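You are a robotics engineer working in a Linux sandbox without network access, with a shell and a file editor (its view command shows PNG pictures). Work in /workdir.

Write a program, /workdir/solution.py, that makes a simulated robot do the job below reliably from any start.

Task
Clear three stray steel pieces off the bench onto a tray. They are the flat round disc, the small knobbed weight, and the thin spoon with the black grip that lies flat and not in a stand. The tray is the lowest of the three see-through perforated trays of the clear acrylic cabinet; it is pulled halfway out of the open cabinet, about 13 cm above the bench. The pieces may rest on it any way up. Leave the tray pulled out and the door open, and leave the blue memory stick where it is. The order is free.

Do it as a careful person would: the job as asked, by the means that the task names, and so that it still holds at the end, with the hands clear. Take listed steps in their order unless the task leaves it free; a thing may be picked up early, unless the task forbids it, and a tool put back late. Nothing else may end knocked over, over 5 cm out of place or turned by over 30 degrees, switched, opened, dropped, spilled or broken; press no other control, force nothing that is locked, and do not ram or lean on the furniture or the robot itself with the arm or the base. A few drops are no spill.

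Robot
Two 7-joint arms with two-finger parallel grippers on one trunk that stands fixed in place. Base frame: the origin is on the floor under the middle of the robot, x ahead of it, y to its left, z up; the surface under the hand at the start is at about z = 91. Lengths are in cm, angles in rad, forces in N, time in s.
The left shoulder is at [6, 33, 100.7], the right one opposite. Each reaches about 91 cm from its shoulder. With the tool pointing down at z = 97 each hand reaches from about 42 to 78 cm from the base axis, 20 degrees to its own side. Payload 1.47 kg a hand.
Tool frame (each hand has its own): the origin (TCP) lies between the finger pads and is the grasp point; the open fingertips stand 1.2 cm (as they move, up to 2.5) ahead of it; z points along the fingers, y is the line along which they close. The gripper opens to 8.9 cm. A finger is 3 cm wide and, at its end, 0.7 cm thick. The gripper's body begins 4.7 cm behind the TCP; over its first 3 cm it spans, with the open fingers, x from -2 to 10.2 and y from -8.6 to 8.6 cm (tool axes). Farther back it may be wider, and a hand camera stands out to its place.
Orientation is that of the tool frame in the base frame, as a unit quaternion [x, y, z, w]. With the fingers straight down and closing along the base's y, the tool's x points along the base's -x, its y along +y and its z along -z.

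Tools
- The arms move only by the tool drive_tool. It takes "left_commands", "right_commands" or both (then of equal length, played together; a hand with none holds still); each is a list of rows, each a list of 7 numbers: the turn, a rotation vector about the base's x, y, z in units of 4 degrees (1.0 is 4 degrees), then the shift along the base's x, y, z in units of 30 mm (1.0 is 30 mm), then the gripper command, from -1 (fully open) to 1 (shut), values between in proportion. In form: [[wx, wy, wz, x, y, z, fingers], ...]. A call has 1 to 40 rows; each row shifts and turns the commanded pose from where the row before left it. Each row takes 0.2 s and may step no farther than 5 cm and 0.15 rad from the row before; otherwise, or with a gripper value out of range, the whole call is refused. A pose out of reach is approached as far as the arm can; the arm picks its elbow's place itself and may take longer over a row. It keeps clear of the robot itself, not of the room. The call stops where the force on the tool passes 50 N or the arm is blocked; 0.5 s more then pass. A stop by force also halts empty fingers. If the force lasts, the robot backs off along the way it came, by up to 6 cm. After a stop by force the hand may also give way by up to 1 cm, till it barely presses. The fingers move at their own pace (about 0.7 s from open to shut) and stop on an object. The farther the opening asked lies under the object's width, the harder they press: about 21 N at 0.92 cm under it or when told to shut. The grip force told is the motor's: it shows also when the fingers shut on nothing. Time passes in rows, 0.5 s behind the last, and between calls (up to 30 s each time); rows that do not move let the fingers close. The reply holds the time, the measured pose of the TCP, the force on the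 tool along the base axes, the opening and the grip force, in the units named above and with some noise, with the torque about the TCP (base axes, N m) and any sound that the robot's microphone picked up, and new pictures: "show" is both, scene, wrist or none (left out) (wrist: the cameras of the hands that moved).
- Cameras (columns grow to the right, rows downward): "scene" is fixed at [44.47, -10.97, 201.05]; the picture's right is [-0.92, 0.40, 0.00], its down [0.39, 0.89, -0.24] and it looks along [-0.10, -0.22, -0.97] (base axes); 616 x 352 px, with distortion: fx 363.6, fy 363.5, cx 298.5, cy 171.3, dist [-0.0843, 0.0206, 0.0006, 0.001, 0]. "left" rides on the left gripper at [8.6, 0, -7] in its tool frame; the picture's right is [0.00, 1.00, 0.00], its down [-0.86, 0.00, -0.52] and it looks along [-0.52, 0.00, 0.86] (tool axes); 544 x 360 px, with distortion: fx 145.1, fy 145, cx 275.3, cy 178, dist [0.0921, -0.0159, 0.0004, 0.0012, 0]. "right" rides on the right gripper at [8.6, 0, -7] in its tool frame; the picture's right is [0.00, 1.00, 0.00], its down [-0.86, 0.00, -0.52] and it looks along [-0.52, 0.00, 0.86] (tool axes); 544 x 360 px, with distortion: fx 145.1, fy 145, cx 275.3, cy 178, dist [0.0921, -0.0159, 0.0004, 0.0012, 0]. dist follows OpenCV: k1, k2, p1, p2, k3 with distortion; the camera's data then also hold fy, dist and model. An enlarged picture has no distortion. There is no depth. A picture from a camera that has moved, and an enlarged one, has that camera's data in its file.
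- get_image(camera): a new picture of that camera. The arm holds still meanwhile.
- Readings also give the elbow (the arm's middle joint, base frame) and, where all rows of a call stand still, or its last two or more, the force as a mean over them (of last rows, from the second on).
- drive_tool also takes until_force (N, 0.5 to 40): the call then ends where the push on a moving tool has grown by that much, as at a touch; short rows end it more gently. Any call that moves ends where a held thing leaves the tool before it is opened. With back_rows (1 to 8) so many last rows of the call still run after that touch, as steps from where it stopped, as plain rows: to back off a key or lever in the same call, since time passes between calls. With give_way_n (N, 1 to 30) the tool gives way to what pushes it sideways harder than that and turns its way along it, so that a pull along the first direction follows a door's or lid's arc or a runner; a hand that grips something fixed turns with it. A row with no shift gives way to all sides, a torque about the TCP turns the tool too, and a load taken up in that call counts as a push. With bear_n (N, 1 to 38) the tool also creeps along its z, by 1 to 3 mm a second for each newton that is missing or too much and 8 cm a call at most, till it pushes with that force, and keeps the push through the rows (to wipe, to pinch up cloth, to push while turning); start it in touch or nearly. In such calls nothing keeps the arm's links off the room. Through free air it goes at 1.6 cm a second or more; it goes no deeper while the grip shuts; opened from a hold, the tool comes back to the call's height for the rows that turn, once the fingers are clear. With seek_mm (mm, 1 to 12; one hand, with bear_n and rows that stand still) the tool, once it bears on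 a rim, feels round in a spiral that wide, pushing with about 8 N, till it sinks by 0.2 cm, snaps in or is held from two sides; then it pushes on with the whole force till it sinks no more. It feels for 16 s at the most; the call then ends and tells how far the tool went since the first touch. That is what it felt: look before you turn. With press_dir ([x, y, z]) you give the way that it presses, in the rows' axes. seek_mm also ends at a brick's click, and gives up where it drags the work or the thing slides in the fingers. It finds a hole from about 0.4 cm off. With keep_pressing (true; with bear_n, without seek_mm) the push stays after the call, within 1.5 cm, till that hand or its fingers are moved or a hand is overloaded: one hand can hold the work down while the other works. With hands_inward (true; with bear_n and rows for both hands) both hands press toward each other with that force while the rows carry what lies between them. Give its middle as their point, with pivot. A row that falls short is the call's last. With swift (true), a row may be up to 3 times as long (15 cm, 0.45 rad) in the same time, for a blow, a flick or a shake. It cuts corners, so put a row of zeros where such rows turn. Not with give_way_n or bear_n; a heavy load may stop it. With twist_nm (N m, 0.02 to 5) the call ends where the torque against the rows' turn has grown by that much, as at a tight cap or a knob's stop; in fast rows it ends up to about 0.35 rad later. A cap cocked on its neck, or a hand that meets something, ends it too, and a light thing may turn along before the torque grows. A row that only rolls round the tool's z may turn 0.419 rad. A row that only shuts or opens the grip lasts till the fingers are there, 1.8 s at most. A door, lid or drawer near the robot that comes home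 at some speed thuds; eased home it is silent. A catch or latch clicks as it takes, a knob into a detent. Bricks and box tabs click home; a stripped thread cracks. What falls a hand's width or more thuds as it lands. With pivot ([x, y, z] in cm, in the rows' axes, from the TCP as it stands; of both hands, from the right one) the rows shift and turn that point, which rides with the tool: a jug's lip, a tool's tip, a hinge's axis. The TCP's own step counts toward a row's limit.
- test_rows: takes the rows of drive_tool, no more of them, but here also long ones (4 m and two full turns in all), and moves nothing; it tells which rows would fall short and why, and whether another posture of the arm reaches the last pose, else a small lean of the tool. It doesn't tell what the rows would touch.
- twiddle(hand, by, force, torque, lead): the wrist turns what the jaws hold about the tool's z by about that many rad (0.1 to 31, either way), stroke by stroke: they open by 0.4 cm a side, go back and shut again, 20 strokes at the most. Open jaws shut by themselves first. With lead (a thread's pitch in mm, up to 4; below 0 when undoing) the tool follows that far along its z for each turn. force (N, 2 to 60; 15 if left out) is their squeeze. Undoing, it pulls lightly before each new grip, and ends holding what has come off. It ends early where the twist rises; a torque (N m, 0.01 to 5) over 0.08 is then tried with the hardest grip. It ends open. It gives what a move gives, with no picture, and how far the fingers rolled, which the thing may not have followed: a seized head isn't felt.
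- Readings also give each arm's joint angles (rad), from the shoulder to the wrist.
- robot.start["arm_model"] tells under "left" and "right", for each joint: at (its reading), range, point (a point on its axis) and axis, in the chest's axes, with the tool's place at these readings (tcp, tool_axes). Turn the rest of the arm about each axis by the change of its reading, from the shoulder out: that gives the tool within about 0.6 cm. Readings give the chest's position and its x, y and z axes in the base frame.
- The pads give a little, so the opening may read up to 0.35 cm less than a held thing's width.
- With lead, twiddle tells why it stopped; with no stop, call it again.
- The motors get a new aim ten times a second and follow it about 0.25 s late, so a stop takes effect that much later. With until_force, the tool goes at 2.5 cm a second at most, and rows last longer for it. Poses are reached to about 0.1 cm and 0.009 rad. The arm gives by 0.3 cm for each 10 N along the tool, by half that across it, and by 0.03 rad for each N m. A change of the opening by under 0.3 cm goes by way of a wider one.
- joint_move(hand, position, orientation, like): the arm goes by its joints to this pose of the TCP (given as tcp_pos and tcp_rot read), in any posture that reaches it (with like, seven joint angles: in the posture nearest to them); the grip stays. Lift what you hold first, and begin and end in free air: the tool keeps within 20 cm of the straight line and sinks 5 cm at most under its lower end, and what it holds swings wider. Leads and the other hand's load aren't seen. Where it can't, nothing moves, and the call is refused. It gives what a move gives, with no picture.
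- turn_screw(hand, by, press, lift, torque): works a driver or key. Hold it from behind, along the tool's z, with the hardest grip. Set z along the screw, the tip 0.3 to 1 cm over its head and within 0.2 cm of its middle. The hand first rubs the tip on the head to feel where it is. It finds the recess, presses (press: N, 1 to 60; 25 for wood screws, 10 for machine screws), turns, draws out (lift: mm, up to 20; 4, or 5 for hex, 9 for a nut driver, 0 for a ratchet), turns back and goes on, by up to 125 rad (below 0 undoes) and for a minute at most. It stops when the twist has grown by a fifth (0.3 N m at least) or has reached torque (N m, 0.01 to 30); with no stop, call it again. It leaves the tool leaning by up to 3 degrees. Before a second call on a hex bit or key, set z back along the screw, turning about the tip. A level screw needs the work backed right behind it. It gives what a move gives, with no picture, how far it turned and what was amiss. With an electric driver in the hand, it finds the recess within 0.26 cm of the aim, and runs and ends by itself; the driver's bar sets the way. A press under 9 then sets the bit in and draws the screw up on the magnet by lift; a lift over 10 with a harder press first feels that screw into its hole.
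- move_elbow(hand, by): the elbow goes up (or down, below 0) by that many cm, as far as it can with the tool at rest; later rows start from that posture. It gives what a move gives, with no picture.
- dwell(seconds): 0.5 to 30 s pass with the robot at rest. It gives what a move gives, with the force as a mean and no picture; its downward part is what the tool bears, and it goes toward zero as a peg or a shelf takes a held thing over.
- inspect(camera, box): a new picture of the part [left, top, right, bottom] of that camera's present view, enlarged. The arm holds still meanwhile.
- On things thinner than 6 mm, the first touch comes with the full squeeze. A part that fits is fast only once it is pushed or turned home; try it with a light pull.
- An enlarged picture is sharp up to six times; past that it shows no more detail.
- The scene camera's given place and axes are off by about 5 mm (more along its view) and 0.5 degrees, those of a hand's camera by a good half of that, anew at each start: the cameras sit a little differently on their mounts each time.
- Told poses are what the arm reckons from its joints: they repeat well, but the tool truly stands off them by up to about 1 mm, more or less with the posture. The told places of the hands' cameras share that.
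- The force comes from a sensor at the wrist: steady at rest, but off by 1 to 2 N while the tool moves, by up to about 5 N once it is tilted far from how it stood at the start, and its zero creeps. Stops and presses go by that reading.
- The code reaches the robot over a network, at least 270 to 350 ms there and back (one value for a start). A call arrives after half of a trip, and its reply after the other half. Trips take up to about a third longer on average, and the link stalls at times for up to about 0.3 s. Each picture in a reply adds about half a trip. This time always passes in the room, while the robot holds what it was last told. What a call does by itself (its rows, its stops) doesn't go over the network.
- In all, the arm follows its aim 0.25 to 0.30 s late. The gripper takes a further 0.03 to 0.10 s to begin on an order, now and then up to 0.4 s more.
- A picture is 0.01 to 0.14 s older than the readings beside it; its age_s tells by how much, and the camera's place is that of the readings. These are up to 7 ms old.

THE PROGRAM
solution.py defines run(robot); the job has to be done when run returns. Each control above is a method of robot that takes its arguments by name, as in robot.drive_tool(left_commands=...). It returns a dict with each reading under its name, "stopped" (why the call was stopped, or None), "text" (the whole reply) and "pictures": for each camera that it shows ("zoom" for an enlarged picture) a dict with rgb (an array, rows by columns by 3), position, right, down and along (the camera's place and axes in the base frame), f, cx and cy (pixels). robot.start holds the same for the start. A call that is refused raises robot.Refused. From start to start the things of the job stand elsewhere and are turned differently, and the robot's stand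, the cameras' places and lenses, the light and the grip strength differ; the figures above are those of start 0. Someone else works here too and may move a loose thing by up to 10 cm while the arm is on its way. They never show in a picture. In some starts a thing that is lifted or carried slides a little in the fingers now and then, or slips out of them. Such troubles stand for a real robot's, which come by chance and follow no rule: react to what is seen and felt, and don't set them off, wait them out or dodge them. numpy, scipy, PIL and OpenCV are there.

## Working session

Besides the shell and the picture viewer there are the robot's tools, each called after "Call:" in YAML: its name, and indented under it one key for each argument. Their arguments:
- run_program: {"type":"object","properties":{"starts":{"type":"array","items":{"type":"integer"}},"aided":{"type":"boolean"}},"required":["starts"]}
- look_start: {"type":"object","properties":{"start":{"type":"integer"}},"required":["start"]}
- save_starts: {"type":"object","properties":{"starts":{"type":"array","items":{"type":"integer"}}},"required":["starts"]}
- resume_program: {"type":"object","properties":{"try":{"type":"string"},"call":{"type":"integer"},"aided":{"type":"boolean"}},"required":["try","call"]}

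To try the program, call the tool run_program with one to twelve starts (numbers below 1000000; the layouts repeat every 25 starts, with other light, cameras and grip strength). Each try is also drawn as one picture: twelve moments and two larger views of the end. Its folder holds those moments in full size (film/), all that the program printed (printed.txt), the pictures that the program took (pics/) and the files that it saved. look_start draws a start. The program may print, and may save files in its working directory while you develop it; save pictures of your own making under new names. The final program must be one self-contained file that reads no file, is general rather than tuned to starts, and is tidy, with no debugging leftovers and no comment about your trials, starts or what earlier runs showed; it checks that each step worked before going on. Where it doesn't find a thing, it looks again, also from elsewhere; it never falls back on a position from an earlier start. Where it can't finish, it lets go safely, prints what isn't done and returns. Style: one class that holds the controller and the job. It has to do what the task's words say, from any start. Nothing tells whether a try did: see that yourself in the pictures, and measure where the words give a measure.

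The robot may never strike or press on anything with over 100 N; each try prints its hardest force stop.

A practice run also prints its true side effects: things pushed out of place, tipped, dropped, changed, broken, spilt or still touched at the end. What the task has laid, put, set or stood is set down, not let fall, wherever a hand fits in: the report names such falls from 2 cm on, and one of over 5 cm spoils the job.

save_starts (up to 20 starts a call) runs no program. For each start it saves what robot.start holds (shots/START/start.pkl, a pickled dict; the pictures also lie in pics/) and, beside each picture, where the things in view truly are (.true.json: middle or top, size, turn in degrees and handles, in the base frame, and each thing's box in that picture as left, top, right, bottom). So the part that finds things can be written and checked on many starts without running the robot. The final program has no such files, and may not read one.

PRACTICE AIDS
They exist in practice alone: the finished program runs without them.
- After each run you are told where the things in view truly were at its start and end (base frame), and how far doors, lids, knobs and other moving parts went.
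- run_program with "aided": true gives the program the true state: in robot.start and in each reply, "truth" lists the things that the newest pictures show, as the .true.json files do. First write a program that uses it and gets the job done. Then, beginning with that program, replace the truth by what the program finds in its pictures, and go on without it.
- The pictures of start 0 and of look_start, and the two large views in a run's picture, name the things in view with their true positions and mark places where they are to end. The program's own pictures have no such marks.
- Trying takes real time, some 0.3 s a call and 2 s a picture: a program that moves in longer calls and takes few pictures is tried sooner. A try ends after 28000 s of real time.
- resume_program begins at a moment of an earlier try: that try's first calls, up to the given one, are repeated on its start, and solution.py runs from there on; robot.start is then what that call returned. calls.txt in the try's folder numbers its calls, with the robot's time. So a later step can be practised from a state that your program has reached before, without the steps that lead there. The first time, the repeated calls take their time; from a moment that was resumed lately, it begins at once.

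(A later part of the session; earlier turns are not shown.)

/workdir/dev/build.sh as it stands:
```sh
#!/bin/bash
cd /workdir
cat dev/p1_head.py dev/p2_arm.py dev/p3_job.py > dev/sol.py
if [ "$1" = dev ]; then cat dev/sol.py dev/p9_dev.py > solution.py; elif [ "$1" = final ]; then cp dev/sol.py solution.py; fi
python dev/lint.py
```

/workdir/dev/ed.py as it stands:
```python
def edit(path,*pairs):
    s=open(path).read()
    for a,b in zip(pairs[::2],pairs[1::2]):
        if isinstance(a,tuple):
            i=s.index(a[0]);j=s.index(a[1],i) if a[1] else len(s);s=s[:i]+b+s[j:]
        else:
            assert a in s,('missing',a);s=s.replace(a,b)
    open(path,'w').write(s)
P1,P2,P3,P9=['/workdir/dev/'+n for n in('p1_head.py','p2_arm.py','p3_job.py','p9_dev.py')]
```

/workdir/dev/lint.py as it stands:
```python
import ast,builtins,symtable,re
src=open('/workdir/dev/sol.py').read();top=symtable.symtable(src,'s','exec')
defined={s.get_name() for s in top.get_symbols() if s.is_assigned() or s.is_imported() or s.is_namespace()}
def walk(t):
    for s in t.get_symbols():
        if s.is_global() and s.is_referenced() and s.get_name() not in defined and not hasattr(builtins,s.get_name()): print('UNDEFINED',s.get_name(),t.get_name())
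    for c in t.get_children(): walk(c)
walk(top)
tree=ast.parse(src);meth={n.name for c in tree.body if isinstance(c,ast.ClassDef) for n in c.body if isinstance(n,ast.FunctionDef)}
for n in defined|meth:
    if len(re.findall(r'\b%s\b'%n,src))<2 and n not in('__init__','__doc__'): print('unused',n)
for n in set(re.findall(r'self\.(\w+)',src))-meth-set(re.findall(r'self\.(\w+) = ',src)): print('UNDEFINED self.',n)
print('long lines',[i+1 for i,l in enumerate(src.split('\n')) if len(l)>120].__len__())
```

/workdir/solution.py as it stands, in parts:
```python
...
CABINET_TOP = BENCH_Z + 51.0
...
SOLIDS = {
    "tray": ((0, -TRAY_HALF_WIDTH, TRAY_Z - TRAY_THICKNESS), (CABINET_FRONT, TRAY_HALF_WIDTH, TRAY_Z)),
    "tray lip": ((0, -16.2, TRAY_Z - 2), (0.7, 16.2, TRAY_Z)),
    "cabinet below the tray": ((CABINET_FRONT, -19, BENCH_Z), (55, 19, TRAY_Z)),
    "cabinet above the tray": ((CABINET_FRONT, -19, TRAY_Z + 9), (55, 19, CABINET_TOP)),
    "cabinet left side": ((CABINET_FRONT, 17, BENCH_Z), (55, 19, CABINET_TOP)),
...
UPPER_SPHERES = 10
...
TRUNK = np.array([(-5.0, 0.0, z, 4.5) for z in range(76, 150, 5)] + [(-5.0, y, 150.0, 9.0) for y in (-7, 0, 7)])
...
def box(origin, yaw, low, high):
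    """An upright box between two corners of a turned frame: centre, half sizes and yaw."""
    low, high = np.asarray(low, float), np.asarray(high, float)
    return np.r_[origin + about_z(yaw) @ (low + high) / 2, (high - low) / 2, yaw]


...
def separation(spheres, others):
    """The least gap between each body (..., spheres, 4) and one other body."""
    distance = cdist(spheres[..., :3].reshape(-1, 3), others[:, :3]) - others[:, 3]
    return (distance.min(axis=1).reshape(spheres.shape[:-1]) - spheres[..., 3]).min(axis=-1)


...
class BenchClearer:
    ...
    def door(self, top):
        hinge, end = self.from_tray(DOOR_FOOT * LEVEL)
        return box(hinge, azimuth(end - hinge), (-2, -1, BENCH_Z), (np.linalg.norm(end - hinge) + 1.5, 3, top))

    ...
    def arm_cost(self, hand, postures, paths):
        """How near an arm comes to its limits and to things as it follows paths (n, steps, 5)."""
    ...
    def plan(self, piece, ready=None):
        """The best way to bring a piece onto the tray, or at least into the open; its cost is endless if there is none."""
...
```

```bash
cd /workdir/dev; sed -n 1,320p p3_job.py
```

```text
class BenchClearer:
    """The controller and the job.  A step that goes wrong raises RuntimeError."""

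    def __init__(self, robot):
        self.robot = robot
        self.readings = dict(robot.start)
        self.arms = {hand: arm_model(robot.start, hand) for hand in HANDS}
        self.asked_opening = {hand: FULL_OPENING for hand in HANDS}
        self.camera_errors = {hand: camera_error(dict(robot.start["pictures"][hand]), self.pose(hand)[:3],
                                                 self.axes(hand), self.opening(hand)) for hand in HANDS}
        self.scene_error = np.zeros(3)
        self.random = np.random.default_rng(0)
        self.tray = None
        self.stick = None
        self.pieces = {}
        self.mistakes = []
        self.failures = dict.fromkeys(PIECES, 0)

    # Readings

    def call(self, control, **arguments):
        try:
            reply = getattr(self.robot, control)(**arguments)
        except self.robot.Refused as refusal:
            raise RuntimeError(f"{control} was refused: {refusal}") from refusal
        self.readings.update(reply)
        return reply

    def axes(self, hand):
        return Rotation.from_quat(self.readings[f"{hand}_tcp_rot"]).as_matrix()

    def pose(self, hand):
        return pose_of(self.readings[f"{hand}_tcp_pos"], self.axes(hand))

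    def posture(self, hand):
        return np.array(self.readings[f"{hand}_joint angles"])

    def opening(self, hand):
        return float(np.clip(self.readings[f"{hand}_gripper_width"], 0, FULL_OPENING))

    def body(self, hand):
        return whole_arm_spheres(self.arms[hand], self.posture(hand), self.opening(hand))[0]

    # What is where

    def to_tray(self, points):
        return (points - self.tray.origin) @ about_z(self.tray.yaw)

    def from_tray(self, points):
        return self.tray.origin + np.asarray(points, float) @ about_z(self.tray.yaw).T

    def within(self, points, area):
        """Whether points lie in a rectangle of the tray frame."""
        local = self.to_tray(points)[..., :2]
        return ((local > area[0][:2]) & (local < area[1][:2])).all(axis=-1)

    def is_done(self, kind):
        piece = self.pieces.get(kind)
        return piece is not None and is_up(piece) and self.within(middle(piece), TRAY_FLOOR)

    def door(self, top):
        hinge, end = self.from_tray(DOOR_FOOT * LEVEL)
        return box(hinge, azimuth(end - hinge), (-2, -1, BENCH_Z), (np.linalg.norm(end - hinge) + 1.5, 3, top))

    def furniture(self):
        """Boxes round the tray, its lip and the rest."""
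        return [box(self.tray.origin, self.tray.yaw, *corners) for corners in SOLIDS.values()] + [self.door(CABINET_TOP)]

    def loose_things(self, but=None):
        """Points over each piece and over the memory stick."""
        things = [piece_points(piece) for kind, piece in self.pieces.items() if kind != but]
        return things if self.stick is None else things + [self.stick]

    def free_air_gap(self, hand, postures):
        """How far an arm is from the room, the things and the rest of the robot, for postures (n, 7)."""
        arm, other = self.arms[hand], self.body(OTHER[hand])
        bodies = whole_arm_spheres(arm, postures, self.opening(hand))
        solids = self.furniture() + [box_round(points) for points in self.loose_things()]
        return np.min([clearance(bodies, solids), lowest(bodies) - BENCH_Z,
                       separation(bodies, np.vstack([TRUNK, self.arms[OTHER[hand]].column, other[other[:, 3] > 0.7]])),
                       separation(bodies[:, UPPER_SPHERES:], arm.column)], axis=0)

    # Moves

    def drive(self, hand, poses, step=2.5, **options):
        """Move through poses in straight lines, by step cm a row.  Tells what stopped it, if anything."""
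        path = [self.pose(hand)]
        path[0][3] = poses[0][3] + wrap(path[0][3] - poses[0][3])
        for pose in poses:
            way = pose - path[-1]
            count = 1 + int(max(np.linalg.norm(way[:3]), 20 * np.linalg.norm(way[3:])) / step)
            path += list(np.linspace(path[-1], pose, count + 1)[1:])
        path = np.array(path + path[-1:])
        axes = np.concatenate([[self.axes(hand)], tool_axes(path[1:])])
        turns = Rotation.from_matrix(axes[1:] @ axes[:-1].mT).as_rotvec(degrees=True)
        fingers = np.full(len(turns), 1 - 2 * self.asked_opening[hand] / FULL_OPENING)
        rows = np.column_stack([turns / 4, np.diff(path[:, :3], axis=0) / 3, fingers])
        for part in np.array_split(rows, 1 + len(rows) // 40):
            stopped = self.call("drive_tool", **{f"{hand}_commands": part.tolist()}, **options)["stopped"]
            if stopped:
                return stopped
        if np.linalg.norm((self.pose(hand) - path[-1])[:3]) > 1.0:
            raise RuntimeError(f"the {hand} arm fell short of its aim")
        return None

    def move(self, hand, poses, step=2.5, **options):
        """Drive where nothing should be in the way."""
        stopped = self.drive(hand, poses, step, **options)
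        if stopped:
            raise RuntimeError(stopped)

    def set_fingers(self, hand, *openings):
        if openings != (self.asked_opening[hand],):
            self.asked_opening[hand] = openings[-1]
            rows = [[0.0] * 6 + [1 - 2 * float(opening) / FULL_OPENING] for opening in openings]
            self.call("drive_tool", **{f"{hand}_commands": rows})

    def tucked_postures(self, hand):
        """Postures with the hand drawn in, all round the shoulder."""
        arm = self.arms[hand]
        poses = np.array([(*(arm.shoulder + 23 * bearing(aim) + rise * UP), aim + turn, 0.0)
                          for aim in np.radians(np.arange(-120, 121, 15))
                          for rise in (10, 26) for turn in (-1.3, 0.0, 1.3)])
        postures, room = plain_postures(arm, poses)
        return postures[(room > 0.1) & (self.free_air_gap(hand, postures) > 3)]

    def route(self, hand, goal):
        """Postures that lead to the goal through free air, by straight lines of the joints."""
        arm, ends = self.arms[hand], np.array([self.posture(hand), goal])
        now = forward(arm, ends)
        raised = inverse(arm, ends, shifted(pose_of(now.tcp, now.tool), 14, 4) * (1, 1, 1, 1, 0.6), 8)[0]
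        swung = [raised + swing * np.eye(7)[0] for swing in (-0.5, -0.25, 0, 0.25, 0.5)]
        stops = np.vstack([*swung, self.tucked_postures(hand)])
        for count in (30, 100, 200):
            stops = np.vstack([stops, self.random.normal(np.linspace(*ends, count), 0.5)])
            stops = stops[(joint_room(arm, stops) > 0.1) & (self.free_air_gap(hand, stops) > 3)]
            way = self.shortest_way(hand, np.vstack([ends, stops]))
            if way is not None:
                return way
        raise RuntimeError(f"no free way for the {hand} arm")

    def shortest_way(self, hand, stops):
        """A short and roomy way from the first posture to the second by any of the others, or None."""
        least = min(2.0, self.free_air_gap(hand, stops[:2]).min() - 0.3)
        lengths = cdist(stops * JOINT_LEVERS, stops * JOINT_LEVERS) + 5
        costs, unchecked = 1.5 * lengths, set(combinations(range(len(stops)), 2))
        for _ in range(400):
            total, previous = dijkstra(costs, indices=1, return_predecessors=True)
            if np.isinf(total[0]):
                break
            order = [0]
            while order[-1] != 1:
                order.append(previous[order[-1]])
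            legs = unchecked & {tuple(sorted(leg)) for leg in zip(order, order[1:])}
            if not legs:
                return stops[order]
            unchecked -= legs
            for a, b in legs:
                gaps = self.free_air_gap(hand, np.linspace(stops[a], stops[b], 2 + int(lengths[a, b] / 3)))
                costs[a, b] = costs[b, a] = lengths[a, b] * (1 + 6 * shortfall(gaps, least, 8).mean())
        return None

    def travel(self, hand, goal):
        """Bring the empty hand's arm into a posture."""
        stops = self.route(hand, goal)
        for start, end in zip(stops, stops[1:]):
            for posture in np.linspace(start, end, 2 + int(np.abs(end - start).max() / 0.9))[1:]:
                there = forward(self.arms[hand], posture)
                stopped = self.call("joint_move", hand=hand, position=there.tcp[0].tolist(), like=posture.tolist(),
                                    orientation=Rotation.from_matrix(there.tool[0]).as_quat().tolist())["stopped"]
                if stopped or np.abs(self.posture(hand) - posture).max() > 0.4:
                    raise RuntimeError(stopped or f"the {hand} arm took another posture")

    def park(self, hand, busy=()):
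        """Tuck an arm away from the scene camera's view, and from postures that the other arm will take."""
        postures = np.vstack([self.posture(hand), self.tucked_postures(hand)])
        bodies = whole_arm_spheres(self.arms[hand], postures)
        bench = self.from_tray(list(product(range(-28, 21, 8), range(-16, 57, 8), [BENCH_Z])))
        sights = np.linspace(bench, self.robot.start["pictures"]["scene"]["position"], 12)[:8].reshape(-1, 3)
        passages = [self.free_air_gap(hand, between) for between in np.linspace(postures[0], postures, 8)[2:-1]]
        costs = (3 * shortfall(separation(bodies, as_spheres(sights, 0.0)), -10, 12)
                 + 8 * shortfall(np.min(passages, axis=0), -10, 3)
                 + 20 * shortfall(self.free_air_gap(hand, postures), -10, 9)
                 + 0.5 * shortfall(np.abs(bodies[..., 1]).min(axis=1), 0, 20)
                 + 0.03 * np.linalg.norm(postures - postures[0], axis=1) + 0.03 * (np.arange(len(postures)) > 0))
        for posture in busy:
            costs += 10 * shortfall(separation(bodies, whole_arm_spheres(self.arms[OTHER[hand]], posture)[0]), -15, 15)
        if costs.argmin() > 0:
            self.travel(hand, postures[costs.argmin()])

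    def park_both(self):
        for hand in sorted(HANDS, key=lambda hand: -self.to_tray(self.pose(hand)[:3])[0]):
            self.park(hand)

    def reach(self, hand, postures, opening):
        """Bring an arm into the first of the postures that it will work in, with the other arm out of the way."""
        self.park(OTHER[hand], postures)
        self.set_fingers(hand, opening)
        self.travel(hand, postures[0])

    # Looking

    def picture(self, camera):
        picture = dict(self.call("get_image", camera=camera)["pictures"][camera])
        error = self.axes(camera) @ self.camera_errors[camera] if camera in HANDS else self.scene_error
        picture["position"] = picture["position"] + error
        return picture

    def look(self, camera, cuts, *squares):
        """Top views of level squares (centre, half side), from cuts by cuts enlarged pictures."""
        whole = self.picture(camera)
        size = np.array(whole["rgb"].shape[1::-1])
        grid = np.array(list(product(*[np.linspace(-1, 1, 5)] * 2, [0])))
        pixels = np.clip(project(whole, np.vstack([centre + span * grid for centre, span in squares])), 0, size)
        low, extent = pixels.min(axis=0), np.ptp(pixels, axis=0) / cuts
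        tiles = []
        for cut in product(range(cuts), repeat=2):
            frame = np.clip([low + extent * cut - 8, low + extent * np.add(cut, 1) + 8], 0, size)
            reply = self.call("inspect", camera=camera, box=frame.astype(int).ravel().tolist())
            tiles.append(reply["pictures"]["zoom"])
        robot = np.vstack([TRUNK, *map(self.body, HANDS), *(arm.column for arm in self.arms.values())])
        views = [top_view(whole, tiles, *square) for square in squares]
        for view in views:
            view["clear"] &= ~covered_by(view, robot + (0, 0, 0, 0.4))
        return views

    def look_over(self, camera, cuts, spot, span):
        """Top views of the bench round a spot of the tray frame, and of the tray."""
        return self.look(camera, cuts, (self.from_tray((*spot, BENCH_Z)), span), (self.from_tray((4, 0, TRAY_Z)), 28))

    def look_from_hand(self, target, tilt):
        """Aim a hand camera at a point of the tray frame and look round it; no views if no arm reaches."""
        aim = self.from_tray(target)
        poses = np.array([shifted(np.r_[aim, self.tray.yaw + turn, tilt + more], back=LOOK_DISTANCE)
                          for turn in HEADINGS for more in (0, 0.2, 0.4, 0.6) if tilt + more < 1.3])
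        options = []
        for hand, arm in self.arms.items():
            postures, room = plain_postures(arm, poses)
            costs = (shortfall(room, 0.0, 0.1) + self.arm_cost(hand, postures, poses[:, None])
                     + shortfall(clearance(whole_arm_spheres(arm, postures), self.furniture()), 3.5, 8)
                     + 0.5 * np.abs(poses[:, 3] - self.tray.yaw) + poses[:, 4])
            options.append((costs.min(), hand, postures[costs.argmin()]))
        cost, hand, posture = min(options, key=lambda option: option[0])
        if np.isinf(cost):
            return []
        self.reach(hand, [posture], FULL_OPENING)
        return self.look_over(hand, 2, target[:2], 34)

    def locate_tray(self):
        """Find the tray roughly, by the scene camera."""
        scene = self.robot.start["pictures"]["scene"]
        centre = on_level(scene, (scene["cx"], scene["cy"]), TRAY_Z)
        tray = find_tray(*self.look("scene", 3, (centre, 80)))
        if tray.score < 0.3:
            self.draw_hands_in()
            raise RuntimeError("the tray isn't in sight")
        self.tray = tray

    def draw_hands_in(self):
        """Clear the view without knowing the room: each hand goes toward its own shoulder."""
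        for hand, arm in self.arms.items():
            pose = self.pose(hand)
            outward = (pose[:3] - arm.shoulder) * LEVEL
            pose[:3] -= unit(outward) * np.clip(np.linalg.norm(outward) - 25, 0, 10)
            self.move(hand, [pose], until_force=10)

    def refine_tray(self, scene_views, close_views):
        """Fix the tray's place by a hand camera, and learn from it how far the scene camera is off."""
        close = fit_outline(close_views[1], tray_outline, self.tray.origin, self.tray.yaw, 2.5, 0.02)
        far = fit_outline(scene_views[1], tray_outline, self.tray.origin, self.tray.yaw, 0.8, 0.02)
        if close.score < 0.2:
            self.tray = None
            raise RuntimeError("the hand camera doesn't see the tray where it seemed to be")
        self.tray = close
        if far.score > 0.2:
            error = close.origin - far.origin
            self.scene_error = self.scene_error + error
            for view in scene_views:
                view.update(position=view["position"] + error, ground=view["ground"] + error)

    def search_area(self, view):
        """The pixels of a top view in which something could lie on the bench, or on the tray."""
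        if view["level"] == TRAY_Z:
            return view["clear"] & self.within(view["ground"], TRAY_SEARCH_AREA)
        area = view["clear"] & self.within(view["ground"], SEARCH_AREA)
        for name in ("cabinet below the tray", "cabinet right side", "balance"):
            area &= ~self.within(view["ground"], SOLIDS[name])
        bright = blur(grey(view), 3) > 0.6 * np.percentile(np.r_[0, grey(view)[view["clear"]]], 75)
        return area & (blur(np.float32(bright | ~view["clear"]), 2 * TOP_VIEW_SCALE) > 0.35)

    def sightings(self, view, kind):
        """What looks like a piece of that kind in a view, but for known things."""
        known = self.loose_things(but=kind)
        area = self.search_area(view) & ~covered_by(view, as_spheres(np.vstack([np.empty((0, 3)), *known]), 1.0))
        return [piece for piece in find_pieces(view, kind, area)
                if clearance(as_spheres(piece.origin[None] + UP, 0.6), map(box_round, known)) > 0 or kind != "weight"]

    def note_stick(self, views):
        sticks = (find_stick(view, self.search_area(view)) for view in views if view["level"] == BENCH_Z)
        self.stick = next((stick for stick in sticks if stick is not None), self.stick)

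    def identify(self, scene_views, hand_views):
        """Work out where the memory stick and the pieces are: where views from several places agree best."""
        self.note_stick(scene_views + hand_views)
        self.pieces = {}
        for kind in PIECES:
            from_afar, from_near = ([piece for view in views for piece in self.sightings(view, kind)]
                                    for views in (scene_views, hand_views))
            found = from_near + [piece for piece in from_afar if not is_up(piece)]
            for piece in found:
                piece.evidence = sum(other.score for other in from_afar + from_near if is_same(piece, other))
                piece.evidence /= 2 ** sum(is_same(piece, mistake) for mistake in self.mistakes)
            if found:
                self.pieces[kind] = max(found, key=lambda piece: (piece.evidence, piece.score))

    def survey(self):
        """Look over the tray and the bench; from further places too while a piece isn't clearly seen."""
        if self.tray is None:
```

```bash
cd /workdir/dev; sed -n 321,621p p3_job.py; python lint.py
```

```text
            self.locate_tray()
        hand_views = self.look_from_hand(*LOOKOUTS[0])
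        if not hand_views:
            raise RuntimeError("the tray is out of reach")
        self.park_both()
        scene_views = self.look_over("scene", 3, (-3, 22), 56)
        self.refine_tray(scene_views, hand_views)
        self.identify(scene_views, hand_views)
        for lookout in LOOKOUTS[1:]:
            sure = [piece.evidence > (SURE_SCORE_ON_TRAY if is_up(piece) else SURE_SCORE)
                    for piece in self.pieces.values()]
            if sum(sure) == len(PIECES):
                break
            hand_views += self.look_from_hand(*lookout)
            self.identify(scene_views, hand_views)

    def finds_again(self, hand, piece):
        """Whether the camera of a hand that stands before a piece finds it there; if so, notes just where."""
        centre = np.r_[middle(piece)[:2], TRAY_Z if is_up(piece) else BENCH_Z]
        views = self.look(hand, 1, (centre, 14))
        self.note_stick(views)
        found = [other for other in self.sightings(*views, piece.kind)
                 if other.score > SURE_SCORE or is_same(piece, other)]
        if found:
            self.pieces[piece.kind] = max(found, key=lambda other: other.score + SURE_SCORE * is_same(piece, other))
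        return bool(found)

    # Planning

    def hand_cost(self, piece, spheres, paths):
        """How near spheres that ride on the tool come to things along paths (n, steps, 5)."""
        things = [box_round(points) for points in self.loose_things(but=piece.kind)]
        tray, lip, *others = self.furniture()
        spheres = moved(spheres, paths[..., :3], tool_axes(paths)).reshape(len(paths), -1, 4)
        return (2 * shortfall(clearance(spheres, [] if is_up(piece) else [tray, lip]), 0.25, 2.5)
                + 2 * shortfall(clearance(spheres, others), 0.6, 3.0)
                + 2 * shortfall(clearance(spheres, things), 0.1, 2.0))

    def arm_cost(self, hand, postures, paths):
        """How near an arm comes to its limits and to things as it follows paths (n, steps, 5)."""
        arm, costs = self.arms[hand], np.zeros(len(paths))
        solids = self.furniture()[:-1] + [box_round(points) for points in self.loose_things()]
        for poses in np.swapaxes(paths, 0, 1):
            postures, miss = inverse(arm, postures, poses, 4)
            links = arm_spheres(arm, postures)
            tool = moved(hand_spheres(FULL_OPENING), poses[:, :3], tool_axes(poses))
            own_gap = np.minimum(separation(links, TRUNK), separation(np.hstack([links[:, UPPER_SPHERES:], tool]), arm.column))
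            costs = np.maximum(costs, shortfall(np.where(miss < 0.2, joint_room(arm, postures), -1), 0.08, 0.5)
                               + 2 * shortfall(clearance(links, solids), 1.0, 6.0)
                               + 3 * shortfall(clearance(links, [self.door(200)]), 1.5, 13.0)
                               + shortfall(lowest(links) - BENCH_Z, 0.5, 3.0)
                               + 2 * shortfall(own_gap, 1.5, 8.0))
        return costs

    def grasps(self, piece, hold, opening, ready):
        """For each hand and tilt the best ways to get that hold of a piece; a hand that is ready should stay."""
        poses, width = grasp_poses(piece, hold), hold.width
        paths = np.stack([shifted(poses, LIFT, back) for back in np.linspace(APPROACH, 0, 5)] + [poses], 1)
        palms = moved(hand_spheres(width)[FINGER_SPHERES + 4:], poses[:, :3], tool_axes(poses))
        hand_costs = (self.hand_cost(piece, hand_spheres(opening), paths)
                      + shortfall(separation(palms, as_spheres(piece_points(piece), 0.3)), 0.2, 1.0)
                      + np.where(poses[:, 4] > 0, 0.7, 1.5) * poses[:, 4] ** 2)
        if not ready:
            hand_costs += 0.3 * self.failures[piece.kind] * self.random.random(len(poses))
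        for hand, arm in self.arms.items():
            # The upper arm twists as the arm swings over to the tray, so it starts twisted the other way.
            swing = azimuth(piece.origin - arm.shoulder) - azimuth(self.tray.origin - arm.shoulder)
            postures, room = plain_postures(arm, paths[:, 0], 0.7 * swing)
            offsets = paths[:, 0] - self.pose(hand)
            at_hand = ((np.linalg.norm(offsets[:, :3], axis=1) < 3) & (np.abs(wrap(offsets[:, 3:])).max(axis=1) < 0.15)
                       & (hand == ready))
            postures[at_hand] = self.posture(hand)
            costs = (hand_costs + shortfall(room, 0.0, 0.1) + self.arm_cost(hand, postures, paths[:, ::5])
                     + 0.05 * np.abs(postures[:, 6]) + (~at_hand if ready else 0))
            for tilt in TILTS:
                ranked = np.argsort(costs)
                for index in ranked[(poses[ranked, 4] == tilt) & np.isfinite(costs[ranked])][:2]:
                    yield Record(piece=piece, width=width, opening=opening, hand=hand, posture=postures[index],
                                 at_hand=at_hand[index], grasp=poses[index], grasp_cost=costs[index])

    def drops(self, piece, grasp, opening):
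        """Poses for setting down on the tray a piece taken at that grasp, and their costs."""
        poses = np.array([(*spot, self.tray.yaw + turn, grasp[4])
                          for spot in self.from_tray(TRAY_SPOTS) for turn in HEADINGS])
        turns = tool_axes(poses) @ tool_axes(grasp).T
        points = (piece_points(piece) - piece.origin) @ turns.mT + poses[:, None, :3]
        poses[:, :3] += turns @ (grasp[:3] - piece.origin)
        inside = self.within(points, FREE_TRAY_AREA).all(axis=1)
        poses, points = poses[inside], points[inside]
        depth, across, _ = np.moveaxis(self.to_tray(points), -1, 0)
        things = [box_round(thing) for thing in self.loose_things(but=piece.kind)]
        hands = moved(hand_spheres(opening), poses[:, :3], tool_axes(poses))
        return poses, (shortfall(clearance(hands, self.furniture()[3:]), 1.0, 3.5)
                       + 2 * shortfall(clearance(hands, things), 0.6, 2.0)
                       + shortfall(clearance(as_spheres(points, 0.0), things), 1.0, 3.0)
                       + 0.3 * shortfall(depth.min(axis=1), 2, 5.5)
                       + 0.2 * np.abs(across - LANES[piece.kind]).mean(axis=1))

    def carrying_ways(self, piece, load, grasp, drops):
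        """The corners (n, 5, 5) of the ways to above places: up, back, on till something is near, up and across."""
        out = shifted(grasp, LIFT, APPROACH)
        overhead = shifted(drops, HOVER[piece.kind])
        low = np.linspace(out, shifted(drops, out[2] - drops[:, 2]), 16, axis=1)
        solids = [box_round(points) for points in self.loose_things(but=piece.kind)]
        solids.append(box(self.tray.origin, self.tray.yaw, SOLIDS["tray"][0] * LEVEL, SOLIDS["tray"][1]))
        free = clearance(moved(load, low[:, 1:, :3], tool_axes(low[:, 1:])), solids) > 3
        rises = low[np.arange(len(low)), np.cumprod(free, axis=1).sum(axis=1)]
        corners = shifted(grasp, LIFT), out, rises, shifted(rises, overhead[:, 2] - out[2]), overhead
        return np.stack(np.broadcast_arrays(*corners), 1)

    def add_way(self, plan):
        """Complete a plan that has a grasp with the best place on the tray and the way there."""
        piece, arm = plan.piece, self.arms[plan.hand]
        poses, costs = self.drops(piece, plan.grasp, plan.opening)
        near = np.argsort(costs)[:400]
        poses, costs = poses[near], costs[near]
        ends, room = plain_postures(arm, poses)
        turn = arm.sense * (ends - plan.posture) @ (1, 0, 1, 0, 0, 0, -1)
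        poses[:, 3] = plan.grasp[3] + turn + wrap(poses[:, 3] - plan.grasp[3] - turn)
        endings = np.stack([poses, shifted(poses, LIFT, APPROACH)], 1)
        costs += 0.1 * np.abs(poses[:, 3] - plan.grasp[3]) + shortfall(room, 0.0, 0.1)
        costs += 0.5 * self.arm_cost(plan.hand, ends, endings)
        if np.isinf(costs).all():
            return np.inf
        ranked = np.argsort(costs)
        best = ranked[np.sort(np.unique(poses[ranked, 3].round(2), return_index=True)[1])[:8]]
        load = laden_hand(plan)
        ways = self.carrying_ways(piece, load, plan.grasp, poses[best])
        paths = np.hstack([np.linspace(ways[:, k], ways[:, k + 1], n, axis=1) for k, n in enumerate((3, 10, 6, 8))])
        costs = costs[best] + 0.5 * self.hand_cost(piece, load, paths)
        costs += 0.7 * self.arm_cost(plan.hand, np.tile(plan.posture, (len(best), 1)), np.hstack([paths, endings[best]]))
        choice = costs.argmin()
        plan.way, plan.drop, plan.last_posture = ways[choice], poses[best[choice]], ends[best[choice]]
        return costs[choice]

    def add_draw(self, plan):
        """Complete a plan that has the fingertips on a piece with a level way back."""
        plan.way = np.array([shifted(plan.grasp, LIFT), shifted(plan.grasp, LIFT, APPROACH)])
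        plan.drop, plan.last_posture = plan.grasp - np.r_[APPROACH * bearing(plan.grasp[3]), 0, 0], plan.posture
        return HARD_COST + self.hand_cost(plan.piece, laden_hand(plan), np.linspace(plan.grasp, plan.drop, 5)[None])[0]

    def plan(self, piece, ready=None):
        """The best way to bring a piece onto the tray, or at least into the open; its cost is endless if there is none."""
        best = Record(cost=np.inf, grasp_cost=np.inf)
        for hold, opening in grips(piece):
            for plan in sorted(self.grasps(piece, hold, opening, ready), key=lambda plan: plan.grasp_cost):
                if plan.grasp_cost < min(best.cost - 0.5, best.grasp_cost + 0.3 * best.cost):
                    plan.cost = plan.grasp_cost + (self.add_way(plan) if opening else self.add_draw(plan))
                    best = min(best, plan, key=lambda plan: plan.cost)
            if best.cost < HARD_COST:
                break
        return best

    # The job

    def holds(self, plan):
        return self.asked_opening[plan.hand] == 0 and abs(self.opening(plan.hand) - plan.width) < 0.9

    def check_hold(self, plan):
        if not self.holds(plan):
            raise RuntimeError(f"the {plan.piece.kind} isn't in the fingers")

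    def withdraw(self, hand):
        """Draw a hand back along its fingers as far as that makes room."""
        poses = np.array([shifted(self.pose(hand), LIFT, back) for back in np.linspace(0, APPROACH, 7)])
        postures, miss = inverse(self.arms[hand], np.tile(self.posture(hand), (len(poses), 1)), poses, 6)
        gaps = np.where(miss < 0.2, self.free_air_gap(hand, postures), -np.inf)
        if gaps[0] < 5:
            self.move(hand, [poses[0], poses[gaps.argmax()]], 0.5, until_force=8)

    def set_down(self, plan, pose):
        """Lower a held piece toward a pose till it is felt to rest, and let go.  An early touch is tried harder."""
        for force in (2.5, 5, 9):
            touched = self.drive(plan.hand, [shifted(pose, -1.0)], 0.2, until_force=force)
            self.check_hold(plan)
            if not touched:
                raise RuntimeError(f"nothing bears the {plan.piece.kind}")
            if self.pose(plan.hand)[2] < pose[2] + 0.4:
                break
        self.set_fingers(plan.hand, plan.width + 0.5, plan.opening)

    def let_go(self, plan):
        """Lower whatever is still in the fingers onto what is under it, and open them."""
        pose = self.pose(plan.hand)
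        with suppress(RuntimeError):
            self.drive(plan.hand, [shifted(pose, BENCH_Z - pose[2])], 0.3, until_force=3)
        self.set_fingers(plan.hand, max(plan.opening, min(self.opening(plan.hand) + 1, FULL_OPENING)))

    def approach(self, plan):
        """Bring a hand before a piece, and follow it till the hand's camera bears the plan out."""
        kind = plan.piece.kind
        for _ in range(4):
            hand = plan.hand
            self.reach(hand, np.linspace(plan.posture, plan.last_posture, 4), plan.opening or FULL_OPENING)
            if not self.finds_again(hand, plan.piece):
                self.mistakes.append(plan.piece)
                raise RuntimeError(f"the {kind} isn't where it seemed to be")
            plan = self.plan(self.pieces[kind], hand)
            if np.isinf(plan.cost):
                break
            if plan.at_hand:
                return plan
        raise RuntimeError(f"no way to take the {kind}")

    def draw_out(self, plan):
        """Draw a piece that the fingers can't get round into the open, under their tips."""
        if not self.drive(plan.hand, [shifted(plan.grasp, -0.5)], 0.2, until_force=2.5):
            raise RuntimeError(f"the fingertips missed the {plan.piece.kind}")
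        plan.drop[2] = self.pose(plan.hand)[2]
        self.move(plan.hand, [plan.drop], 0.4, bear_n=4, press_dir=(-UP).tolist())

    def pick_up(self, plan):
        self.move(plan.hand, [plan.grasp], 0.2, until_force=5)
        self.set_fingers(plan.hand, plan.width + 0.8, plan.width - 0.3, 0.0)
        if not self.holds(plan):
            self.set_fingers(plan.hand, plan.opening)
            raise RuntimeError(f"the fingers missed the {plan.piece.kind}")

    def put_back(self, plan):
        """Take a held piece back along its way, and set it down where it was."""
        way = np.vstack([plan.way, plan.drop])
        offsets = np.linspace(way[:-1], way[1:], 20) - self.pose(plan.hand)
        leg = np.linalg.norm(offsets[..., :3], axis=-1).min(axis=0).argmin()
        self.drive(plan.hand, way[leg::-1], 0.5, until_force=8)
        self.set_down(plan, plan.grasp)

    def deliver(self, plan):
        """Carry a held piece over and set it down; if that fails, or the grip has gone bad, put it back."""
        hand, gripped = plan.hand, self.opening(plan.hand)
        try:
            self.move(hand, plan.way[:2], 0.5, until_force=8)
            for stretch in (plan.way[1:3], plan.way[2:]):
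                if abs(self.opening(hand) - gripped) > 0.3:
                    raise RuntimeError(f"the {plan.piece.kind} has slid in the fingers")
                self.move(hand, stretch)
            self.check_hold(plan)
            self.set_down(plan, plan.drop)
        except RuntimeError:
            if self.holds(plan):
                self.put_back(plan)
            raise

    def carry_out(self, plan):
        """Move a piece as planned, and see that it got there."""
        plan = self.approach(plan)
        self.set_fingers(plan.hand, plan.opening)
        try:
            self.move(plan.hand, plan.way[1::-1], 0.5, until_force=5)
            if plan.opening:
                self.pick_up(plan)
                self.deliver(plan)
            else:
                self.draw_out(plan)
        finally:
            if plan.opening and self.asked_opening[plan.hand] == 0 and self.opening(plan.hand) > 0.15:
                self.let_go(plan)
            self.withdraw(plan.hand)
        if not plan.opening:
            raise RuntimeError(f"the {plan.piece.kind} had to be drawn into the open")
        piece, turn = plan.piece, plan.drop[3] - plan.grasp[3]
        piece.origin, piece.yaw = plan.drop[:3] + about_z(turn) @ (piece.origin - plan.grasp[:3]), piece.yaw + turn
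        if not self.finds_again(plan.hand, piece):
            del self.pieces[piece.kind]
            raise RuntimeError(f"the hand's camera doesn't make out the {piece.kind} on the tray")

    def clear_bench(self):
        """Move the pieces that were seen on the bench; awkward ones wait till the others are out of the way."""
        while waiting := [kind for kind in LANES if kind in self.pieces and not self.is_done(kind)]:
            options = []
            for kind in waiting:
                plan = self.plan(self.pieces[kind])
                options.append((plan.cost + self.failures[kind], kind, plan))
                if options[-1][0] < EASY_COST:
                    break
            cost, kind, plan = min(options)
            try:
                if np.isinf(cost):
                    self.mistakes += [self.pieces[kind] for kind in waiting]
                    raise RuntimeError(f"no way to take the {' or the '.join(waiting)}")
                self.carry_out(plan)
            except RuntimeError:
                self.failures[kind] += 1
                raise

    def run(self):
        """Look and clear in turn, until a fresh look shows all pieces on the tray."""
        for rounds_left in range(ROUNDS, -1, -1):
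            try:
                self.survey()
                if all(map(self.is_done, PIECES)) or not rounds_left:
                    self.park_both()
                    break
                self.clear_bench()
            except RuntimeError as trouble:
                print(f"Looking again: {trouble}")
        left = [kind for kind in PIECES if not self.is_done(kind)]
        print(f"Not done: not seen on the tray: {', '.join(left)}." if left else "All three pieces are on the tray.")


def run(robot):
    BenchClearer(robot).run()
long lines 4
```

```bash
cd /workdir/dev; awk 'length > 120 {print FILENAME": "FNR": "length": "$0}' p1_head.py p2_arm.py p3_job.py; cat ed.py; cat p9_dev.py
```

```text
p3_job.py: 69: 121:         return [box(self.tray.origin, self.tray.yaw, *corners) for corners in SOLIDS.values()] + [self.door(CABINET_TOP)]
p3_job.py: 367: 127:             own_gap = np.minimum(separation(links, TRUNK), separation(np.hstack([links[:, UPPER_SPHERES:], tool]), arm.column))
p3_job.py: 451: 121:         costs += 0.7 * self.arm_cost(plan.hand, np.tile(plan.posture, (len(best), 1)), np.hstack([paths, endings[best]]))
p3_job.py: 463: 123:         """The best way to bring a piece onto the tray, or at least into the open; its cost is endless if there is none."""
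def edit(path,*pairs):
    s=open(path).read()
    for a,b in zip(pairs[::2],pairs[1::2]):
        if isinstance(a,tuple):
            i=s.index(a[0]);j=s.index(a[1],i) if a[1] else len(s);s=s[:i]+b+s[j:]
        else:
            assert a in s,('missing',a);s=s.replace(a,b)
    open(path,'w').write(s)
P1,P2,P3,P9=['/workdir/dev/'+n for n in('p1_head.py','p2_arm.py','p3_job.py','p9_dev.py')]


# ---- development logging (not part of the final program) ----
import pickle, time, traceback
np.set_printoptions(precision=2, suppress=True, linewidth=200)
_NAMES = {"spoon": "powder spoon", "disc": "steel sample disc", "weight": "steel check weight"}


class Logged(BenchClearer):
    def __init__(self, robot):
        self.file, self.n, self.truth, self.nv = open("log.txt", "w"), 0, {}, 0
        if "arm_model" not in robot.start or not {"left", "right", "scene"} <= set(robot.start.get("pictures") or {}):
            robot.drive_tool(left_commands=[[0] * 6 + [-1]], right_commands=[[0] * 6 + [-1]])
            robot.start["pictures"] = {c: robot.get_image(camera=c)["pictures"][c] for c in ("left", "right", "scene")}
            for k, v in robot.dwell(seconds=0.5).items():
                robot.start[k] = robot.start[k] if k == "pictures" else v
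            robot.start.setdefault("arm_model", pickle.load(open("/workdir/shots/18/start.pkl", "rb"))["arm_model"])
        super().__init__(robot)
        self.note(robot.start)
        self.log("cam", self.camera_errors)

    def log(self, *a):
        print(*a, file=self.file, flush=True)

    def note(self, r):
        T = r.get("truth") or []
        for t in (T.get("things", []) if isinstance(T, dict) else T):
            old = self.truth.get(t["name"])
            if old and "centre" in t and "vial" not in t["name"] and np.linalg.norm(np.subtract(old["centre"], t["centre"])) > 0.25:
                self.log("      ~", t["name"], old["centre"], "->", t["centre"], t.get("tilt"), t.get("yaw"))
            self.truth[t["name"]] = t

    def call(self, control, **a):
        self.n += 1
        r = super().call(control, **a)
        h = a.get("hand") or ("left" if "left_commands" in a else "right" if "right_commands" in a else None)
        if h:
            self.log("    #%d" % self.n, "t%.1f" % r["t"], control[:5], h[0], len(a.get(h + "_commands", [])), a.get("until_force", ""), self.pose(h), "F", r[h + "_ft_force"],
                     "w", r[h + "_gripper_width"], "dq%.2f" % np.abs(self.posture(h) - a["like"]).max() if "like" in a else "", (r["stopped"] or "")[:110],
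                     [(k, v) for k, v in r.items() if "sound" in k or "heard" in k] or "")
            with open("texts.txt", "a") as f:
                print(self.n, r["text"], file=f)
        self.note(r)
        return r

    def show(self, p):
        t = self.truth.get(_NAMES[p.kind])
        c = box_round(piece_points(p))[:3]
        return "%s %s %s y%d s%.2f err%s" % (p.kind, p.rest, self.to_tray(p.origin).round(1), np.degrees(wrap(p.yaw - self.tray.yaw)), getattr(p, "evidence", p.score), (c - t["centre"]).round(1) if t else "?")

    def look(self, camera, cuts, *squares):
        views = super().look(camera, cuts, *squares)
        self.nv += 1
        for v, tag in zip(views, "ab"):
            d = {k: v[k] for k in ("position", "right", "down", "along", "f", "cx", "cy", "level")}
            d.update(png=cv2.imencode(".png", np.dstack([v["rgb"].clip(0, 255).round(), 255 * v["clear"]]).astype(np.uint8))[1], truth=dict(self.truth), tray=self.tray, camera=camera, cuts=cuts)
            pickle.dump(d, open("view%02d%s.pkl" % (self.nv, tag), "wb"))
        self.log("  view", self.nv, camera, cuts)
        return views

    def locate_tray(self):
        super().locate_tray()
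        self.log("tray", self.tray)

    def refine_tray(self, a, b):
        super().refine_tray(a, b)
        t = self.truth.get("lower acrylic shelf")
        self.log("refined", "%.2f" % self.tray.score, self.scene_error, "shelf", self.to_tray(np.array(t["top"])) if t else "", "%.1f" % np.degrees(self.tray.yaw))

    def identify(self, *views):
        t = time.process_time()
        super().identify(*views)
        self.log("identify %.0fs" % (time.process_time() - t), " | ".join(map(self.show, self.pieces.values())), "stick", None if self.stick is None else self.to_tray(self.stick.mean(0))[:2])

    def finds_again(self, hand, piece):
        ok = super().finds_again(hand, piece)
        if ok:
            self.log("close", self.show(self.pieces[piece.kind]))
        return ok

    def approach(self, plan):
        plan = super().approach(plan)
        self.log("pick", plan.piece.kind, plan.hand, "w%.1f/%.1f" % (plan.width, plan.opening), "cost %.1f" % plan.cost, "h%d>%d t%d" % tuple(np.degrees([wrap(plan.grasp[3] - self.tray.yaw), wrap(plan.drop[3] - self.tray.yaw), plan.grasp[4]]).round()), plan.grasp[:3], plan.drop[:3])
        return plan

    def survey(self):
        try:
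            return super().survey()
        except RuntimeError as e:
            self.log("TROUBLE survey", e)
            raise

    def clear_bench(self):
        try:
            return super().clear_bench()
        except RuntimeError as e:
            self.log("TROUBLE", e)
            raise


def run(robot):
    t = time.time()
    job = Logged(robot)
    job.run()
    job.log("end real %.0f cpu %.0f sim %.0f" % (time.time() - t, time.process_time(), job.readings["t"]))
```

```bash
cd /workdir/dev; cat > /tmp/e.py <<'EOF'
import sys; sys.path.insert(0,'/workdir/dev')
from ed import *
edit(P3,
'''        return [box(self.tray.origin, self.tray.yaw, *corners) for corners in SOLIDS.values()] + [self.door(CABINET_TOP)]
''',
'''        solids = [box(self.tray.origin, self.tray.yaw, *corners) for corners in SOLIDS.values()]
        return solids + [self.door(CABINET_TOP)]
''',
'''        """Boxes round the tray, its lip and the rest."""''',
'''        """Boxes round the tray, its lip, the rest of the room and, last, the door."""''',
'''            own_gap = np.minimum(separation(links, TRUNK), separation(np.hstack([links[:, UPPER_SPHERES:], tool]), arm.column))
''',
'''            forearm = np.hstack([links[:, UPPER_SPHERES:], tool])
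            own_gap = np.minimum(separation(links, TRUNK), separation(forearm, arm.column))
''',
'''        costs += 0.7 * self.arm_cost(plan.hand, np.tile(plan.posture, (len(best), 1)), np.hstack([paths, endings[best]]))
''',
'''        starts = np.tile(plan.posture, (len(best), 1))
        costs += 0.7 * self.arm_cost(plan.hand, starts, np.hstack([paths, endings[best]]))
''',
'''        """The best way to bring a piece onto the tray, or at least into the open; its cost is endless if there is none."""''',
'''        """The best way to bring a piece onto the tray, or at least into the open; none has an endless cost."""''',
)
edit(P3,'''or at least into the open; none has an endless cost."""''','''or at least into the open; if none, of endless cost."""''')
EOF
python /tmp/e.py; ./build.sh final; cd ..; wc solution.py; grep -n "open(\|pickle\|truth\|print(" solution.py; python -c "import solution; print('ok')"; cp solution.py dev/solution_final_a.py
```

```text
long lines 0
 1299  8123 68368 solution.py
1293:                print(f"Looking again: {trouble}")
1295:        print(f"Not done: not seen on the tray: {', '.join(left)}." if left else "All three pieces are on the tray.")
ok
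```

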